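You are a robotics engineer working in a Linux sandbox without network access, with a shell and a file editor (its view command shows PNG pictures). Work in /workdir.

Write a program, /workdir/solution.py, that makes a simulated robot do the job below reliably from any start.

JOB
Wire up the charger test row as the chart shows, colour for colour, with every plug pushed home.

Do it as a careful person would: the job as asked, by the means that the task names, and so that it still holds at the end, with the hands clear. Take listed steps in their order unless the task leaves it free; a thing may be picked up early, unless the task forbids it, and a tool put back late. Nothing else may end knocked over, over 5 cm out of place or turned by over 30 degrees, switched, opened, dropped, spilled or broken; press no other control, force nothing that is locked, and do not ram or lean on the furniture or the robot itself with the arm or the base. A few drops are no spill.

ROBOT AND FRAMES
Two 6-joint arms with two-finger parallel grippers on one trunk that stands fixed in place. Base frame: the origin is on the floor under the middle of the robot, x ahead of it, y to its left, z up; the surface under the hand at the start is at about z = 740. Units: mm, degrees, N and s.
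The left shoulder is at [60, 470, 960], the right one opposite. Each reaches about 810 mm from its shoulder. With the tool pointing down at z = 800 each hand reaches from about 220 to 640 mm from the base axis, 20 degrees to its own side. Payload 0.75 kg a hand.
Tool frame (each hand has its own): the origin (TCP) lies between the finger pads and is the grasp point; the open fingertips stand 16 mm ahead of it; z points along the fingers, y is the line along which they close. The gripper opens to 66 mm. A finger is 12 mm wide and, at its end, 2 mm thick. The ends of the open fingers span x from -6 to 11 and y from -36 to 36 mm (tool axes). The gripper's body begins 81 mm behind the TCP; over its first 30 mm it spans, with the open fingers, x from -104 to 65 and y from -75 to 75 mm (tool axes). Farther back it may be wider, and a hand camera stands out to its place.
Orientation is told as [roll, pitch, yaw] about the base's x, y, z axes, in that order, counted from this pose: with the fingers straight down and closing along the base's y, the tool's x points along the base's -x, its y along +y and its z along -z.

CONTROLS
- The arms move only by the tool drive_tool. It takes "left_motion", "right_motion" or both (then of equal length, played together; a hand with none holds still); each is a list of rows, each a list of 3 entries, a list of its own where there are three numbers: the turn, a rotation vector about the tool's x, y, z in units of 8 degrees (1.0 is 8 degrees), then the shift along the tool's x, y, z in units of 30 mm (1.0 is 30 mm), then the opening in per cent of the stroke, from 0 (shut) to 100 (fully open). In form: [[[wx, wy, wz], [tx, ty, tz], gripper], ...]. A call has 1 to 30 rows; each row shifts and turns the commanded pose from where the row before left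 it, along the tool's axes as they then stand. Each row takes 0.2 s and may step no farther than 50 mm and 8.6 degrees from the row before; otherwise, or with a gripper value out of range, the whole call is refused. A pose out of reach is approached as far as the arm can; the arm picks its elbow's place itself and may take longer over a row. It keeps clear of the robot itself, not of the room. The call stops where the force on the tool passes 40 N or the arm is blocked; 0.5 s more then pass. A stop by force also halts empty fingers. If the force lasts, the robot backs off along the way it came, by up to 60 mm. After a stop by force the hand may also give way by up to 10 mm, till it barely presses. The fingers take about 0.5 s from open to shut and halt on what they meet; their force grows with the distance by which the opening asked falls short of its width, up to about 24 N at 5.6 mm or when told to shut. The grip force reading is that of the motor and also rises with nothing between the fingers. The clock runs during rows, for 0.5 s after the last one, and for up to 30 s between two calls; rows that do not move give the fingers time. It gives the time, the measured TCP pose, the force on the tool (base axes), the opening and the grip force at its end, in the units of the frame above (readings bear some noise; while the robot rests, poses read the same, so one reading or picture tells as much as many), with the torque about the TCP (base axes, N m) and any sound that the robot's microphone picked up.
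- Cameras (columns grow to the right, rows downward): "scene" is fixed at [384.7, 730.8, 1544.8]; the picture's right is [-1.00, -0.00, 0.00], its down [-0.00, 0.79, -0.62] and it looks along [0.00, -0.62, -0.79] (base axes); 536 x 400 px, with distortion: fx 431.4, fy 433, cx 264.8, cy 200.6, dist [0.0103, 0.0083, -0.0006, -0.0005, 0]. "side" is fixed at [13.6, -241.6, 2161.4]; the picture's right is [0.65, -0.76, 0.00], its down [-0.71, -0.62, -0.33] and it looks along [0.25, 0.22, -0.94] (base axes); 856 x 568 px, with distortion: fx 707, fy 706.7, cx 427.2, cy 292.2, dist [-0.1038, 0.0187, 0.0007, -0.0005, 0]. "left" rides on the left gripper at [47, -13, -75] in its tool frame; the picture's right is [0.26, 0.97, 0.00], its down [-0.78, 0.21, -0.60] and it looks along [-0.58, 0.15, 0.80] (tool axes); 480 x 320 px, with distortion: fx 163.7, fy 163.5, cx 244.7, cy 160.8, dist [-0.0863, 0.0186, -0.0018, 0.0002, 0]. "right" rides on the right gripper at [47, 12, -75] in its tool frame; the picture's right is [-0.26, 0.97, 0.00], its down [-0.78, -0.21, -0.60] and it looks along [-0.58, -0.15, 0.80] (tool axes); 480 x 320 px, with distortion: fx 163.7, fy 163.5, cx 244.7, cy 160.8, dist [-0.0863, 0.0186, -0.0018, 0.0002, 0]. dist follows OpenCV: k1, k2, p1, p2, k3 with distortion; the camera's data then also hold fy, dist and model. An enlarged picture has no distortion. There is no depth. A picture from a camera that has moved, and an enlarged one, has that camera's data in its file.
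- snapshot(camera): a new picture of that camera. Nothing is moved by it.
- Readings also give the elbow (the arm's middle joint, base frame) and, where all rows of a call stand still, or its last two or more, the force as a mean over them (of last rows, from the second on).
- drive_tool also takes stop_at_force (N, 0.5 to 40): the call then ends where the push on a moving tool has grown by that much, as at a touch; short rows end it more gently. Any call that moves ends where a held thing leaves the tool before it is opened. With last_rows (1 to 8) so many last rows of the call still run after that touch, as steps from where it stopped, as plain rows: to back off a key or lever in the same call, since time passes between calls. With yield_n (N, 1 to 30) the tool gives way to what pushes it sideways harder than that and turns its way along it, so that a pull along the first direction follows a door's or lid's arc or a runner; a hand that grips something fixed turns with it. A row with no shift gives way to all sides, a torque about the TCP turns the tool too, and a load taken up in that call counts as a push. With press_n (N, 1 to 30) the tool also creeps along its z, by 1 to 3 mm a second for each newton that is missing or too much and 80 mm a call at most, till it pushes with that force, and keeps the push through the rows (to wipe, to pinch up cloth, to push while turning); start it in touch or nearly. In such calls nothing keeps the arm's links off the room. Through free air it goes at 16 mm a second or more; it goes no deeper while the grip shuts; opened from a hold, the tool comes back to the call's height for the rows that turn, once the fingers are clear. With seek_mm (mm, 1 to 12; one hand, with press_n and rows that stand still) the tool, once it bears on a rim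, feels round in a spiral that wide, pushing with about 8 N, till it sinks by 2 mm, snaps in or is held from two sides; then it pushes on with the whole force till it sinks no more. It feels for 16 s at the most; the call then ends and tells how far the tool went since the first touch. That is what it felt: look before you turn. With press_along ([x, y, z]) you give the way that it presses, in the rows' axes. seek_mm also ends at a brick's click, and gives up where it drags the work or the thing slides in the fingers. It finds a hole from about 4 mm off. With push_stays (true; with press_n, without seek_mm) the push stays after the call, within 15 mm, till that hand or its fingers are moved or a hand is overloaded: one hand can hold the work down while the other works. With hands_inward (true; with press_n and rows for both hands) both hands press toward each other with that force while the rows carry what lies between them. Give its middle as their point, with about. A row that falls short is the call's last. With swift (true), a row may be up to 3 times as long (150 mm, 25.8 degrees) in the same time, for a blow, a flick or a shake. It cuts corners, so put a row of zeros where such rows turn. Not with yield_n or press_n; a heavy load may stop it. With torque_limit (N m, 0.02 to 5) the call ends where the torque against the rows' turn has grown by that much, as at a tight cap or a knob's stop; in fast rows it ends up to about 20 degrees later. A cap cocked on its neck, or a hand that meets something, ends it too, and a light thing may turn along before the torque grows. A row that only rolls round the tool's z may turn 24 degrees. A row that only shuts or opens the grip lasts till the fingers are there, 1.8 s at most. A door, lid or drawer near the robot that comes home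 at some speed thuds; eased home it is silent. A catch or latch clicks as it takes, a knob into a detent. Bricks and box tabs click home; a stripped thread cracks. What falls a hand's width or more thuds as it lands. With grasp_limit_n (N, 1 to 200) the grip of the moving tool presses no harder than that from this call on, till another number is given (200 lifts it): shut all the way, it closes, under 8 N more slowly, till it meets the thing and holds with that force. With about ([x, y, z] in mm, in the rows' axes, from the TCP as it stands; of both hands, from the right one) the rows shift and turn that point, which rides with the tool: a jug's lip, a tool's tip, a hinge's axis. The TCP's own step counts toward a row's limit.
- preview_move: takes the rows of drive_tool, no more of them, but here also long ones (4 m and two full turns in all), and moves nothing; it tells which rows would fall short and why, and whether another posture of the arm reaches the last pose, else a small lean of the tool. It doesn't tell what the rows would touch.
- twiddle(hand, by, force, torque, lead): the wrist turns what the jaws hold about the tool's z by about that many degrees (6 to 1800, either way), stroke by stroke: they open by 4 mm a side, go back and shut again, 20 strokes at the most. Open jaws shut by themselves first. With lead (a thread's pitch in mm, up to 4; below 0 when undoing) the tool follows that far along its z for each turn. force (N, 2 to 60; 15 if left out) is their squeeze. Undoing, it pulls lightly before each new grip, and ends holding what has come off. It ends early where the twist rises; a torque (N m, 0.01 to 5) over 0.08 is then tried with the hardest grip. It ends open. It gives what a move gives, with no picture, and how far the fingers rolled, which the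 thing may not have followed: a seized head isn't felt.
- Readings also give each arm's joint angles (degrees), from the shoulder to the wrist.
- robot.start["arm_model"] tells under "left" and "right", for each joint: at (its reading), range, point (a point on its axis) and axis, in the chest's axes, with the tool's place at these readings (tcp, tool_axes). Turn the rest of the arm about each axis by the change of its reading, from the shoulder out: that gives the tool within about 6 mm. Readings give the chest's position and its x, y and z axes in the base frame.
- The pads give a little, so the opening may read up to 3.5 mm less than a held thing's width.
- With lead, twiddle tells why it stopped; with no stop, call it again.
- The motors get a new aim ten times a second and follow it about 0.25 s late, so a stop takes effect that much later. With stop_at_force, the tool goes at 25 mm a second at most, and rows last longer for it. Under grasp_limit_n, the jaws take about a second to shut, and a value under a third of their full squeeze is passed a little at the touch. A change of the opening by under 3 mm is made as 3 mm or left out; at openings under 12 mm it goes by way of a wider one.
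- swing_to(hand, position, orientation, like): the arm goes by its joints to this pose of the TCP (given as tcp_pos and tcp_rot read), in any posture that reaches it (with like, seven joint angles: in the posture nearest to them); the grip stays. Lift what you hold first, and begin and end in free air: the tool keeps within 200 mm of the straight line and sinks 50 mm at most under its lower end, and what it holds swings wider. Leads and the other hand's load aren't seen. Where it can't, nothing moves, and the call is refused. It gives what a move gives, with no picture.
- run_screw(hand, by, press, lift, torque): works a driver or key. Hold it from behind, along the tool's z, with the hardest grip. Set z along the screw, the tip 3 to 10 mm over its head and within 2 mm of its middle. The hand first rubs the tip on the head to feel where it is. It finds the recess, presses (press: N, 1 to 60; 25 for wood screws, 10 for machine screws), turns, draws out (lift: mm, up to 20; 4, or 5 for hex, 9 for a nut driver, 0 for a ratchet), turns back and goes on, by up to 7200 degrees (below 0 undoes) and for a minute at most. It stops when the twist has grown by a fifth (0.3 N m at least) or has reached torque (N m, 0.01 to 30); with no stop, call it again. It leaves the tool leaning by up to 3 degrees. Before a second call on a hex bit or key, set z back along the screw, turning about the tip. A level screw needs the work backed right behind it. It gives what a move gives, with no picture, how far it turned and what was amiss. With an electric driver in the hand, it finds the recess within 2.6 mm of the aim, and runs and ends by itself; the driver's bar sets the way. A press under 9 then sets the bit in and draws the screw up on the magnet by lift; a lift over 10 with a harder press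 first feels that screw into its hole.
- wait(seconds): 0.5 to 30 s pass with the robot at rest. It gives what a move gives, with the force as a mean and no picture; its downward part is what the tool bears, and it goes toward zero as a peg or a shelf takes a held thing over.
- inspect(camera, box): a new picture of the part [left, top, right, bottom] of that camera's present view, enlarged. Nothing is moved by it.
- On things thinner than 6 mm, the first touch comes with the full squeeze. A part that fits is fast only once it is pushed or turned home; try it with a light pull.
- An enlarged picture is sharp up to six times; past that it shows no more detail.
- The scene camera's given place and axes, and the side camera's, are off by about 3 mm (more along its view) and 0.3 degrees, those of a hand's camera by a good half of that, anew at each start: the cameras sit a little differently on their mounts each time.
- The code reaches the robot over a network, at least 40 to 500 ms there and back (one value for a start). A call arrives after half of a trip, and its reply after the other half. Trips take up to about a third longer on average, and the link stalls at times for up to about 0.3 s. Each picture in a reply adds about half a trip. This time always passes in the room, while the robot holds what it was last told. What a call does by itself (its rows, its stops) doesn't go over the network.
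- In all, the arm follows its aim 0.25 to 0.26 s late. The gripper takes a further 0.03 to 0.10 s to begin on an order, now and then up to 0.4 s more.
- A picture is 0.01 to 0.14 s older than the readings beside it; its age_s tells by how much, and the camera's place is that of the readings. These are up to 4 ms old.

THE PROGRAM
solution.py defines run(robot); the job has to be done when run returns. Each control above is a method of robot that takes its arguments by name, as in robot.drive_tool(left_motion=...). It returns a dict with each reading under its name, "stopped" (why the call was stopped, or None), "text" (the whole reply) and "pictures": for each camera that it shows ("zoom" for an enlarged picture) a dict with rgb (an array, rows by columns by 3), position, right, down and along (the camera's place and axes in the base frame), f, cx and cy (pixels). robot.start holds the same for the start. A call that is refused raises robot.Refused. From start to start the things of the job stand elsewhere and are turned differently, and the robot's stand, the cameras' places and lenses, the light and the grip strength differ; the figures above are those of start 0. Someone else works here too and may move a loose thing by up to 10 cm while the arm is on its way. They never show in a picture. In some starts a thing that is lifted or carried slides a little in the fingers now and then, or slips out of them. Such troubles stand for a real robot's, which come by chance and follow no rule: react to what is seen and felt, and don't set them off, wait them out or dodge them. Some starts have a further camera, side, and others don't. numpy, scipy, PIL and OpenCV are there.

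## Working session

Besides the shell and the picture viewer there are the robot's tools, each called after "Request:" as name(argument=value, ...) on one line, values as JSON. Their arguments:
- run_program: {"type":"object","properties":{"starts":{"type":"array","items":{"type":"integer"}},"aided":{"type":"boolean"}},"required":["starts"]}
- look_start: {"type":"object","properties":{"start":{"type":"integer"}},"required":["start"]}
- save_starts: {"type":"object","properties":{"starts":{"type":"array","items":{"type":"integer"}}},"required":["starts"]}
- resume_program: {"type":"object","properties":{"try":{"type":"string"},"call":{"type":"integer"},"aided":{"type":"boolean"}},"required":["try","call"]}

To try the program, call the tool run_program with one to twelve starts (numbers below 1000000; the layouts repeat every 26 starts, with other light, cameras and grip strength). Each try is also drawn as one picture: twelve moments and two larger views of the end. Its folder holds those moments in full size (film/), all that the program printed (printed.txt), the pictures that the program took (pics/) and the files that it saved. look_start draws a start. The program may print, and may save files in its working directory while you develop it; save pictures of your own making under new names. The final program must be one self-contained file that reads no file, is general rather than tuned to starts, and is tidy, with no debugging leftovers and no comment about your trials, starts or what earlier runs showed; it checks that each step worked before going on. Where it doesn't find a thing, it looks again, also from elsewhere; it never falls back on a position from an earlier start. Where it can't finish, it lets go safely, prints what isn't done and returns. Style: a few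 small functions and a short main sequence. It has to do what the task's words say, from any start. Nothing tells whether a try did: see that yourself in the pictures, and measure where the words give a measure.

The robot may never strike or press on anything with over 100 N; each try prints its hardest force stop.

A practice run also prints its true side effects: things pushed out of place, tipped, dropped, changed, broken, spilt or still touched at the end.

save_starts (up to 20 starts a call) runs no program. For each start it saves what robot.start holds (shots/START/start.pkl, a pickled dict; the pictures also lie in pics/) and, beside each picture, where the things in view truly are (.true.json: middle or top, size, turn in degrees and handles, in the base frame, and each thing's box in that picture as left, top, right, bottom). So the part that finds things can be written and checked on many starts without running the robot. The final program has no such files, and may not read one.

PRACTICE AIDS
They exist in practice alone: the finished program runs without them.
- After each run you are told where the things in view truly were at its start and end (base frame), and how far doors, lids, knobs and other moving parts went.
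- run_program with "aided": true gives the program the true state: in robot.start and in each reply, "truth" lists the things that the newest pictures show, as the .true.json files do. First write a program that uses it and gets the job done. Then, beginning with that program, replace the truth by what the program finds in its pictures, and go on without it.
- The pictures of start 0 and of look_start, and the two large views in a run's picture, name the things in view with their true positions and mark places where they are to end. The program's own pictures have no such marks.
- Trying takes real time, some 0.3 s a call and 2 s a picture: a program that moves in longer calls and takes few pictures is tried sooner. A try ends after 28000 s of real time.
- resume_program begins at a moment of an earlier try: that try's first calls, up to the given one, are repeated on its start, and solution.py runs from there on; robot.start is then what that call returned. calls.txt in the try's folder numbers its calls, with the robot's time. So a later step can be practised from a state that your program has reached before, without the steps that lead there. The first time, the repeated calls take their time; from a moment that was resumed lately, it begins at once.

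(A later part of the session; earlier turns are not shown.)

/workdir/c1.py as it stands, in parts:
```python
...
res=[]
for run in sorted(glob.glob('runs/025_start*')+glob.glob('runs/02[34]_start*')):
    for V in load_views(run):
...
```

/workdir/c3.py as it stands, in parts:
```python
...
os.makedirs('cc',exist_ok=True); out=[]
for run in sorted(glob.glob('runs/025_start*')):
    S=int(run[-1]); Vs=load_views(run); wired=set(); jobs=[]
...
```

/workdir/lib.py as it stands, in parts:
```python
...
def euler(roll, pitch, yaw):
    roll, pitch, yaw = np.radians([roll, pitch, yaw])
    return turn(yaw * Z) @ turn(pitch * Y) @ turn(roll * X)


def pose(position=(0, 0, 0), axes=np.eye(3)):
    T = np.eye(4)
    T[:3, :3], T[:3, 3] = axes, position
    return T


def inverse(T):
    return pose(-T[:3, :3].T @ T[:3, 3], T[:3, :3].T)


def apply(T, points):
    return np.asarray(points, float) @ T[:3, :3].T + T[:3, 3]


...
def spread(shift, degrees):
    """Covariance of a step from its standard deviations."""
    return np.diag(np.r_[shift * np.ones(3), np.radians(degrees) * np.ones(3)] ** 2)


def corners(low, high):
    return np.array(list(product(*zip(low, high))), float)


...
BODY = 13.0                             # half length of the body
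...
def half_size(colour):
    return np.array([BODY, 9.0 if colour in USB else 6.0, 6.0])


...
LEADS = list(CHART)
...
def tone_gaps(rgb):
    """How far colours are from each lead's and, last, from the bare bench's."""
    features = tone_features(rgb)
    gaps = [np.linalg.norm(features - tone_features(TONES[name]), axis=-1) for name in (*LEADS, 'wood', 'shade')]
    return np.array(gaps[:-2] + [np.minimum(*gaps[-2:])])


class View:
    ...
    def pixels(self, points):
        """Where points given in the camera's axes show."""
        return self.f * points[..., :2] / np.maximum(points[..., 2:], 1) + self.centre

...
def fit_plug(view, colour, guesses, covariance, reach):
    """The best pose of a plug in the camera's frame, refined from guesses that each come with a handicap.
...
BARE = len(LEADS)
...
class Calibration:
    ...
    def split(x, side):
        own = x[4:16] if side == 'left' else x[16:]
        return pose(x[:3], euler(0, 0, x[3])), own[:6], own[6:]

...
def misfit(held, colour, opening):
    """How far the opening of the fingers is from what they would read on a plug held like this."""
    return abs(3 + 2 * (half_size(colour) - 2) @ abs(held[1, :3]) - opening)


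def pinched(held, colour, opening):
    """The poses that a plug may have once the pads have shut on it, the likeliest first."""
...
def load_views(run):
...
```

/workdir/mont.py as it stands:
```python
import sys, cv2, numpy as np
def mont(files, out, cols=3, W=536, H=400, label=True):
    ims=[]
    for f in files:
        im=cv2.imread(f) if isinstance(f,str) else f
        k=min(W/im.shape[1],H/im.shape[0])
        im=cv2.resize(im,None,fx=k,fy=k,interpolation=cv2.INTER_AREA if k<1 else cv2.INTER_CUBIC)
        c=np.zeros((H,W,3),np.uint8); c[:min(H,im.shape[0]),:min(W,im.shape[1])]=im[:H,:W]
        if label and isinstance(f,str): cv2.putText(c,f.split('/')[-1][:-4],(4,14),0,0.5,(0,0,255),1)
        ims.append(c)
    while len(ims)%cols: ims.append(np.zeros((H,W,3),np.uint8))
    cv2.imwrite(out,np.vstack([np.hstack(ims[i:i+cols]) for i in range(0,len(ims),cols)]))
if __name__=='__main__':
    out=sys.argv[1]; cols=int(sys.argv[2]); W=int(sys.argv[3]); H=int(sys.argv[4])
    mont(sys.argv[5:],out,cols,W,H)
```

View /workdir/m.png

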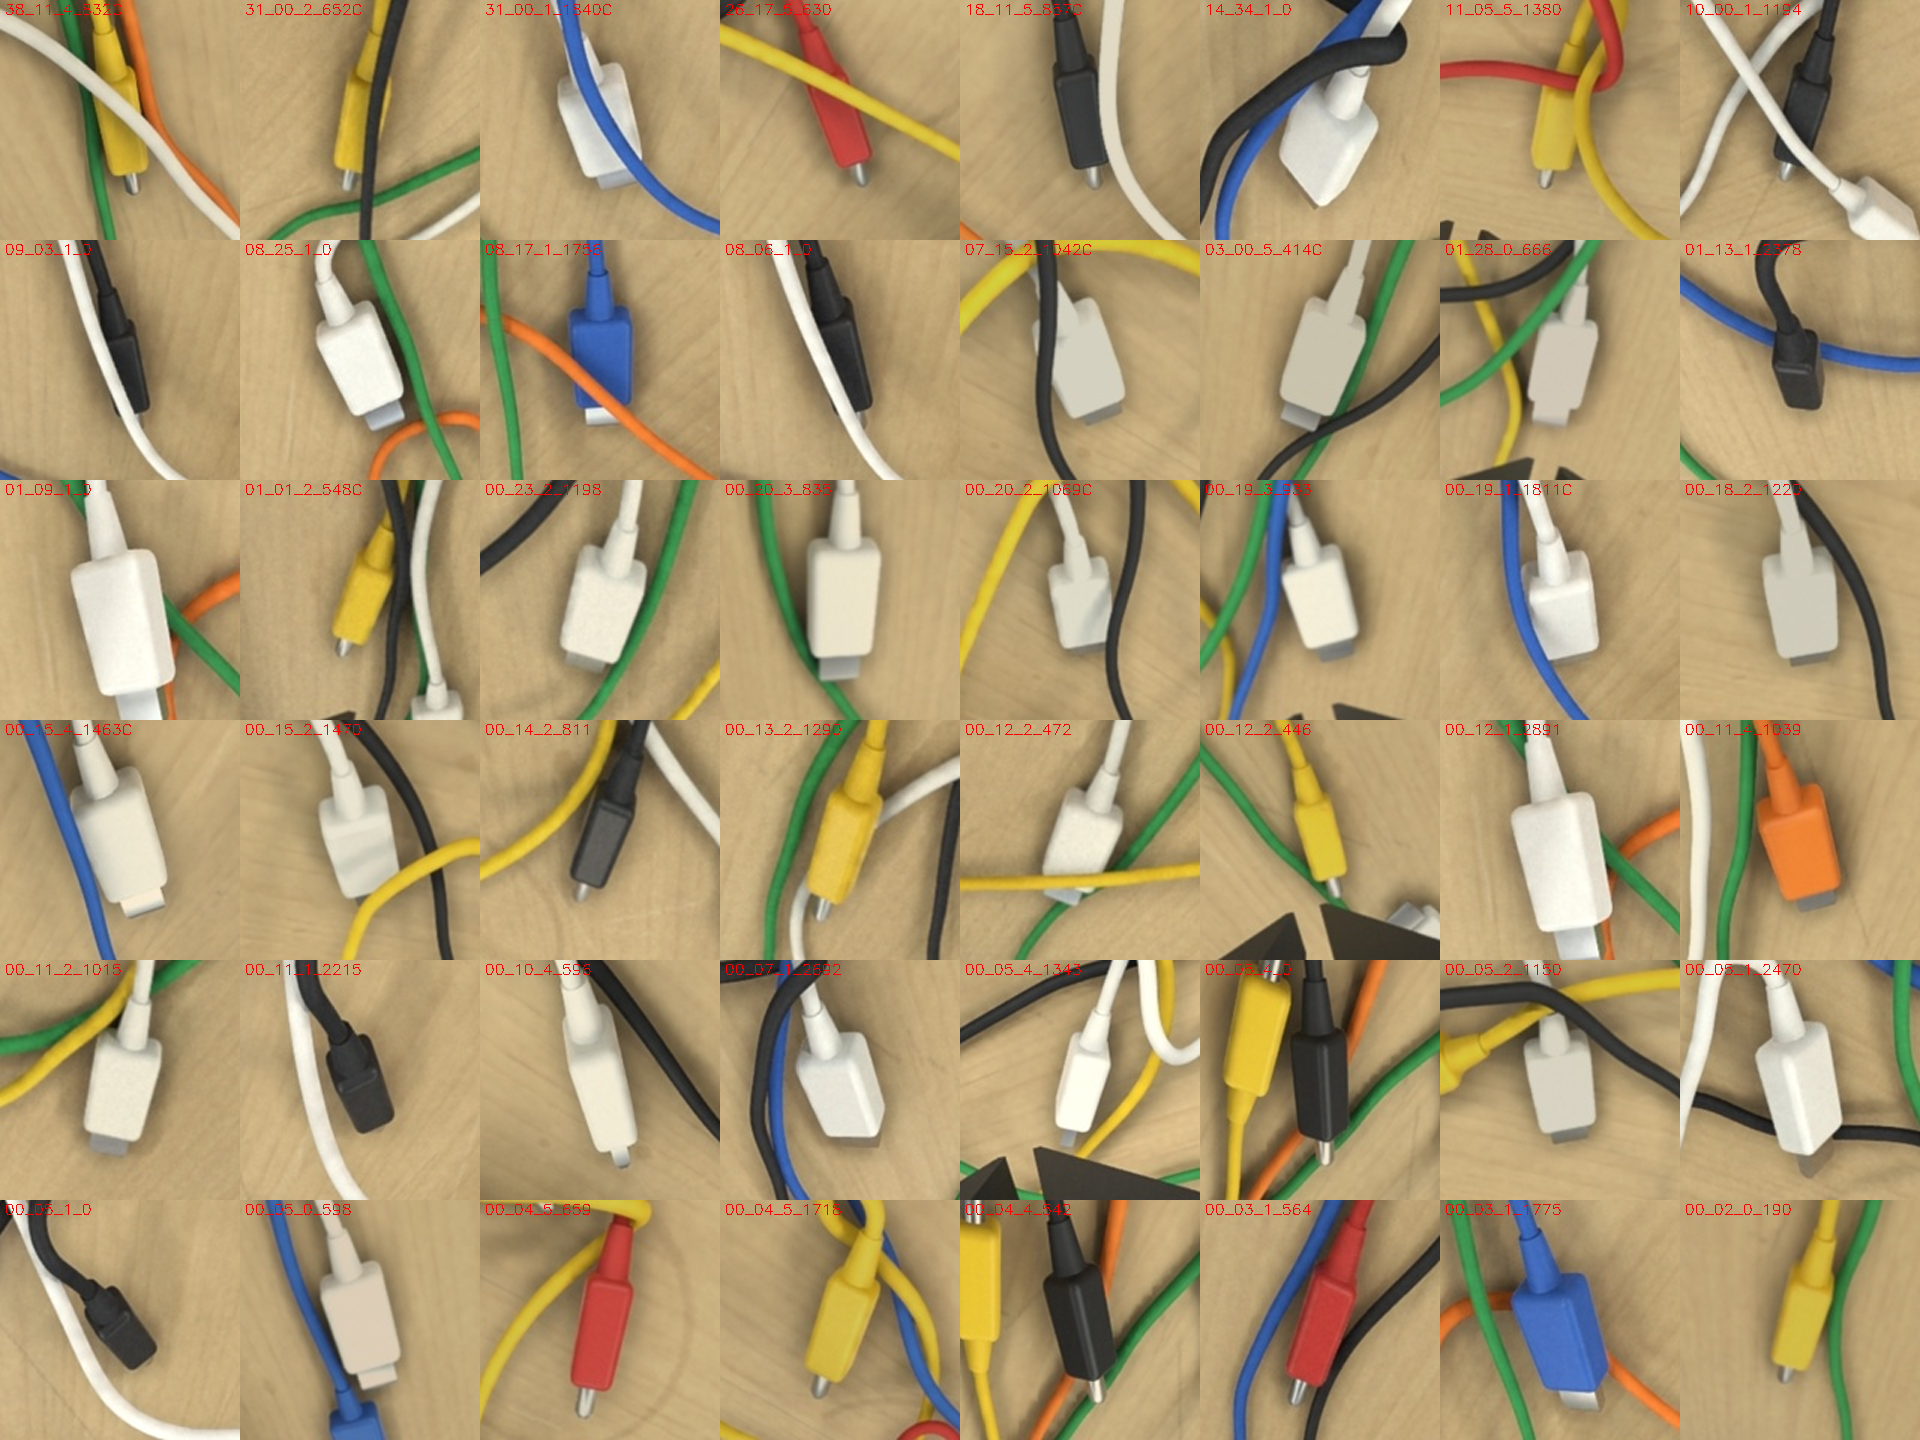

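```bash
cd /workdir && ls -d runs/01[5-9]* runs/02* | tr '\n' ' '; sed -i "s/+glob.glob('runs\/02\[34\]_start\*')/+glob.glob('runs\/01[5-7]_start*')/" c1.py; rm -rf cc; python3 c1.py; python3 mont.py m.png 6 320 213 $(ls -r cc/*.jpg | head -42)
```

```text
runs/015_start27 runs/015_start29 runs/015_start33 runs/015_start37 runs/015_start40 runs/015_start46 runs/016_start0 runs/016_start1 runs/016_start2 runs/017_start0 runs/017_start1 runs/017_start2 runs/018_start2 runs/019_start2 runs/020_start0 runs/021_start0 runs/022_start0 runs/023_start0 runs/024_start0 runs/025_start0 runs/025_start1 runs/025_start2 runs/025_start3 runs/025_start4 runs/025_start5 414 [391   4   0   2   3   2  12]
```

View /workdir/m.png

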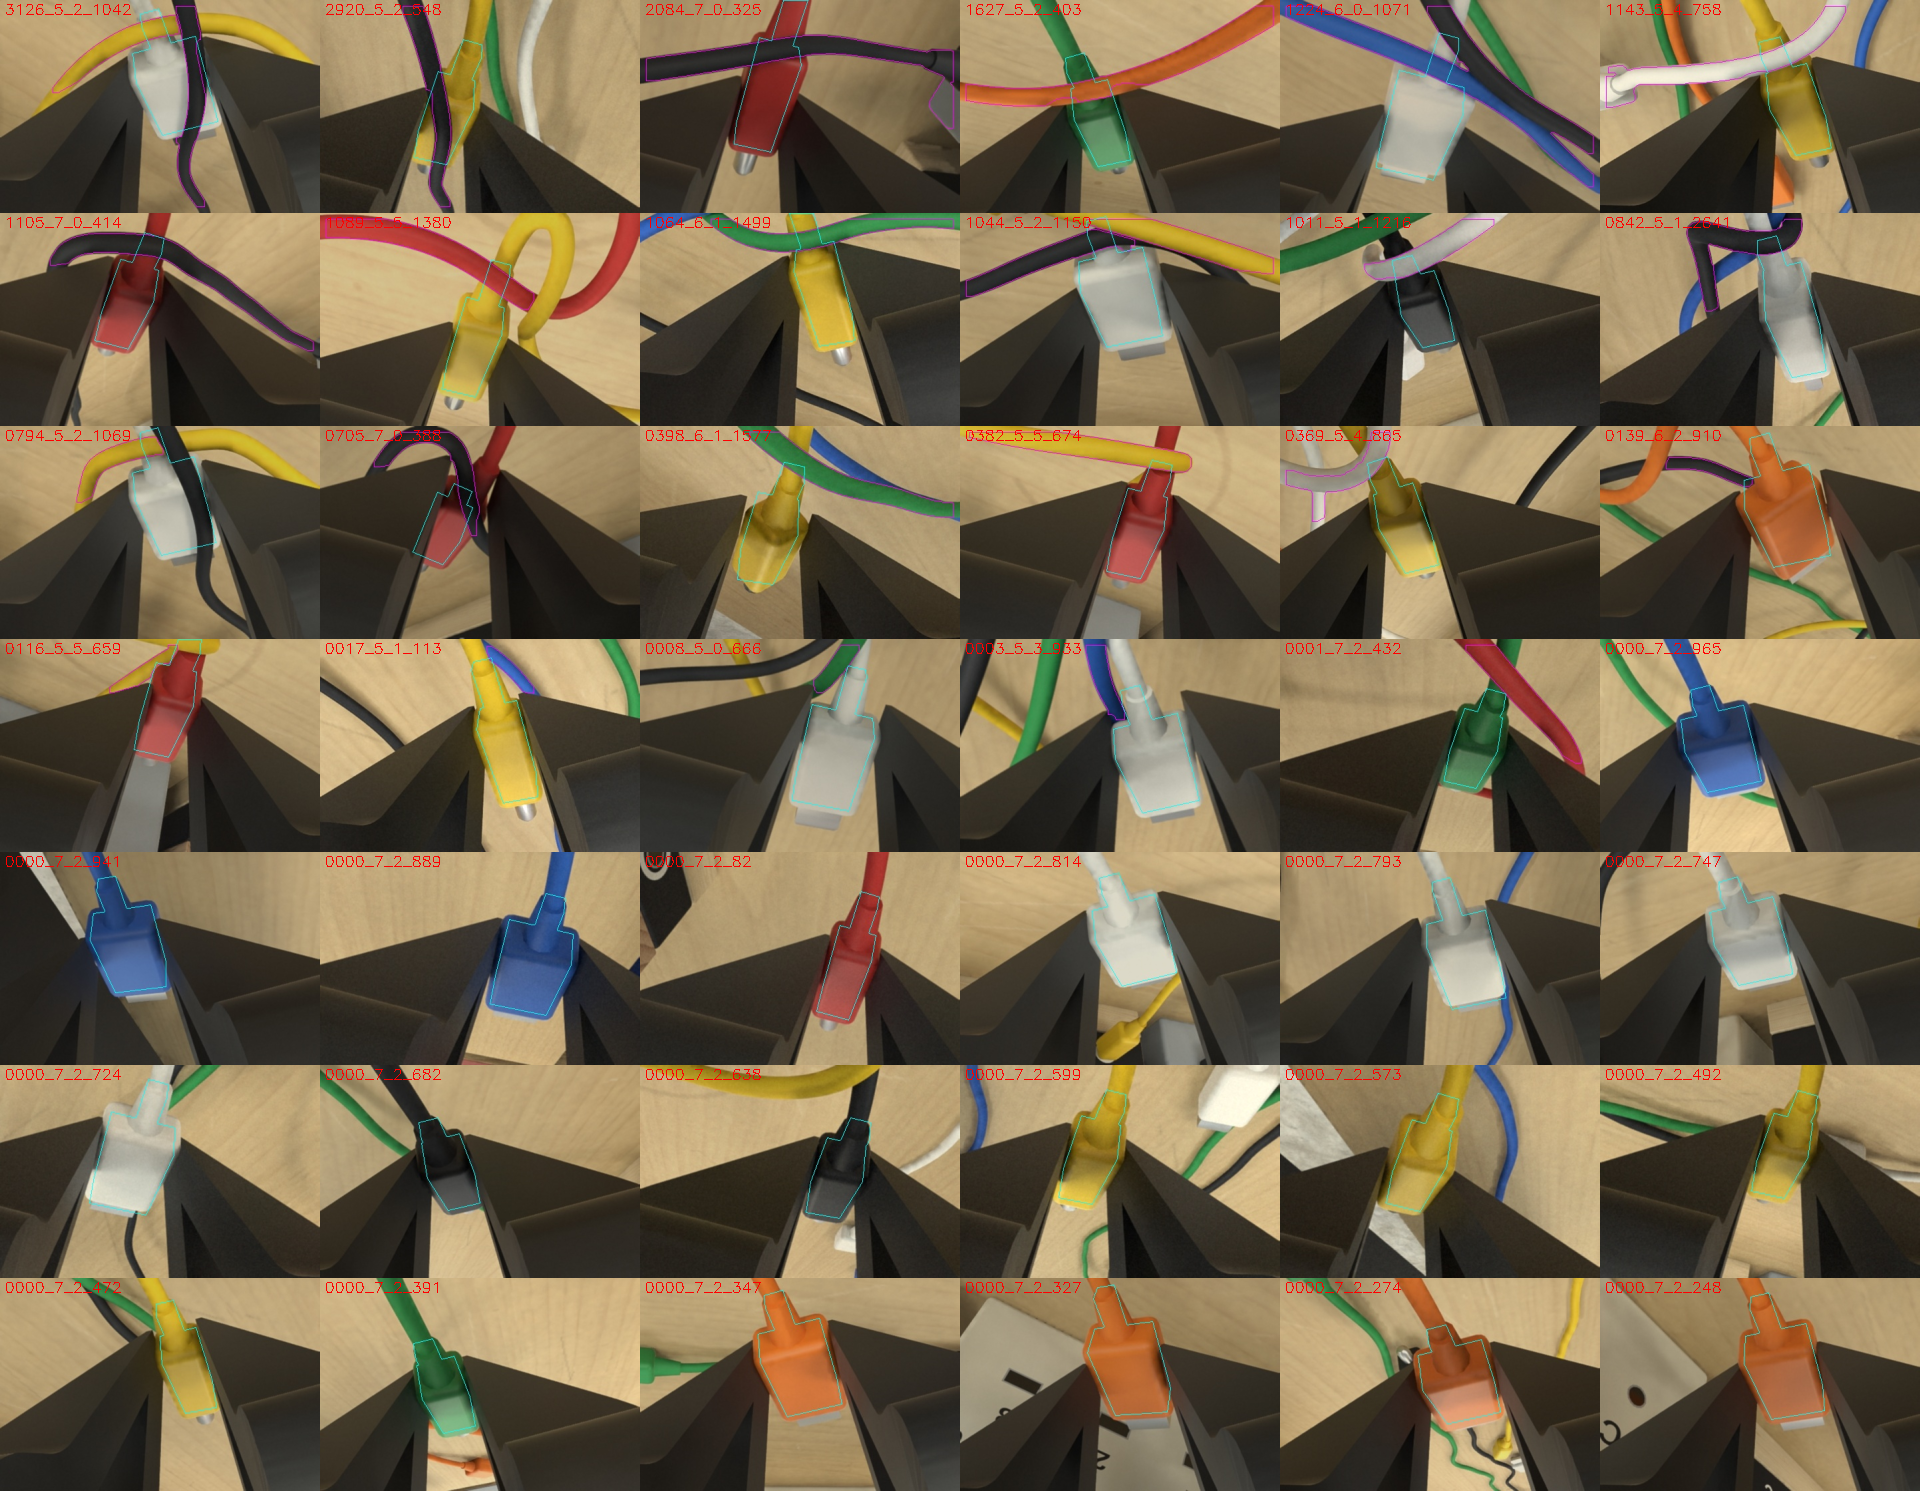

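```bash
cd /workdir && cat > c1.py <<'EOF'
from lib import *
import glob,os
os.makedirs('cc',exist_ok=True)
if not os.path.exists('H.pkl'):
  D=[]
  for run in sorted(glob.glob('runs/025_start*')+glob.glob('runs/01[5-7]_start*')):
    for V in load_views(run):
        t=V.rec['tag']
        if t[0]=='held' and t[3]==2.5:
            colour,held,slack=t[1:]; cam=V.rec['camera']; op=V.rec['opening']; guesses=[]
            for T, pitch in product(pinched(held, colour, op)[:2], (0, -9, 9, -18, 18)):
                guess = pose(T[:3, 3], euler(0, pitch, 0) @ T[:3, :3])
                guesses.append((inverse(cam) @ guess, abs(pitch) / 8 + misfit(guess, colour, op)))
            fit = fit_plug(V, colour, guesses, spread([slack, 1.5, slack], [2 * slack, 2 * slack, 1]), slack)
            V.rgb=V.rgb.astype(np.float16); V.clear=V.clear.astype(np.uint8)
            D.append((f'{run[7]}_{run.split("start")[1]}_{V.rec["n"]}',V,fit.pose,colour))
  pickle.dump(D,open('H.pkl','wb'))
def overlaid(view, plug, colour):
    """How much of a plug is behind something of another lead's colour that also shows beyond its rear."""
    body, half = np.zeros(view.clear.shape, np.uint8), half_size(colour) - 1
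    for low, high in ((-half, half), ((-24, -2, -2), (-BODY, 2, 2))):
        cv2.fillConvexPoly(body, cv2.convexHull(np.int32(view.pixels(apply(plug, corners(low, high))))), 1)
    beyond = (cv2.dilate(body, np.ones((21, 21))) == 0) & (np.indices(body.shape)[0] < view.pixels(plug[:3, 3])[1])
    labels = np.where(cv2.erode(view.clear, np.ones((7, 7))) > 0, tone_gaps(view.rgb).argmin(0), BARE)
    most = 0; M=np.zeros_like(body)
    for other in set(range(BARE)) - {LEADS.index(colour)}:
        count, parts = cv2.connectedComponents(cv2.morphologyEx(np.uint8(labels == other), cv2.MORPH_OPEN, np.ones((7, 7))))
        over, far = (np.bincount(parts[zone], minlength=count)[1:] for zone in (body > 0, beyond))
        most = max(most, *over[far > 150], 0)
        for k in np.nonzero((far>150)&(over>0))[0]: M[parts==k+1]=1
    return most, M, body
res=[]
known={'5_2_548','5_5_857','5_4_832','5_4_1463','5_2_1042','5_2_1069','5_1_1862','5_1_1840','5_1_1811','5_2_652','5_5_414'}
for n,V,P,colour in pickle.load(open('H.pkl','rb')):
    V.rgb=V.rgb.astype(np.float32); V.clear=V.clear.astype(np.float32)
    s,m,body=overlaid(V,P,colour)
    im=np.clip(V.rgb[:,:,::-1],0,255).astype(np.uint8).copy()
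    for x,col in((m,(255,0,255)),(body,(255,255,0))):
        cs,_=cv2.findContours(np.uint8(x),cv2.RETR_LIST,cv2.CHAIN_APPROX_NONE); cv2.drawContours(im,cs,-1,col,1)
    cv2.imwrite(f'cc/{s:04d}_{n}{"K"*(n in known)}.jpg',im); res.append(s)
    if n in known: print(n,s,end='; ')
print(len(res),np.histogram(res,[0,1,50,100,200,400,800,1e5])[0])
EOF
rm -rf cc; python3 c1.py;  python3 mont.py m.png 6 320 213 $( (ls cc/*K.jpg; ls -r cc/*.jpg | grep -v K | sed -n 11,35p) | head -36)
```

```text
5_1_1811 0; 5_1_1840 4266; 5_1_1862 6669; 5_2_548 3226; 5_2_652 0; 5_2_1042 3758; 5_2_1069 4061; 5_4_832 82; 5_4_1463 5574; 5_5_414 0; 5_5_857 3299; 414 [381   8   1   1   4   0  19]
```

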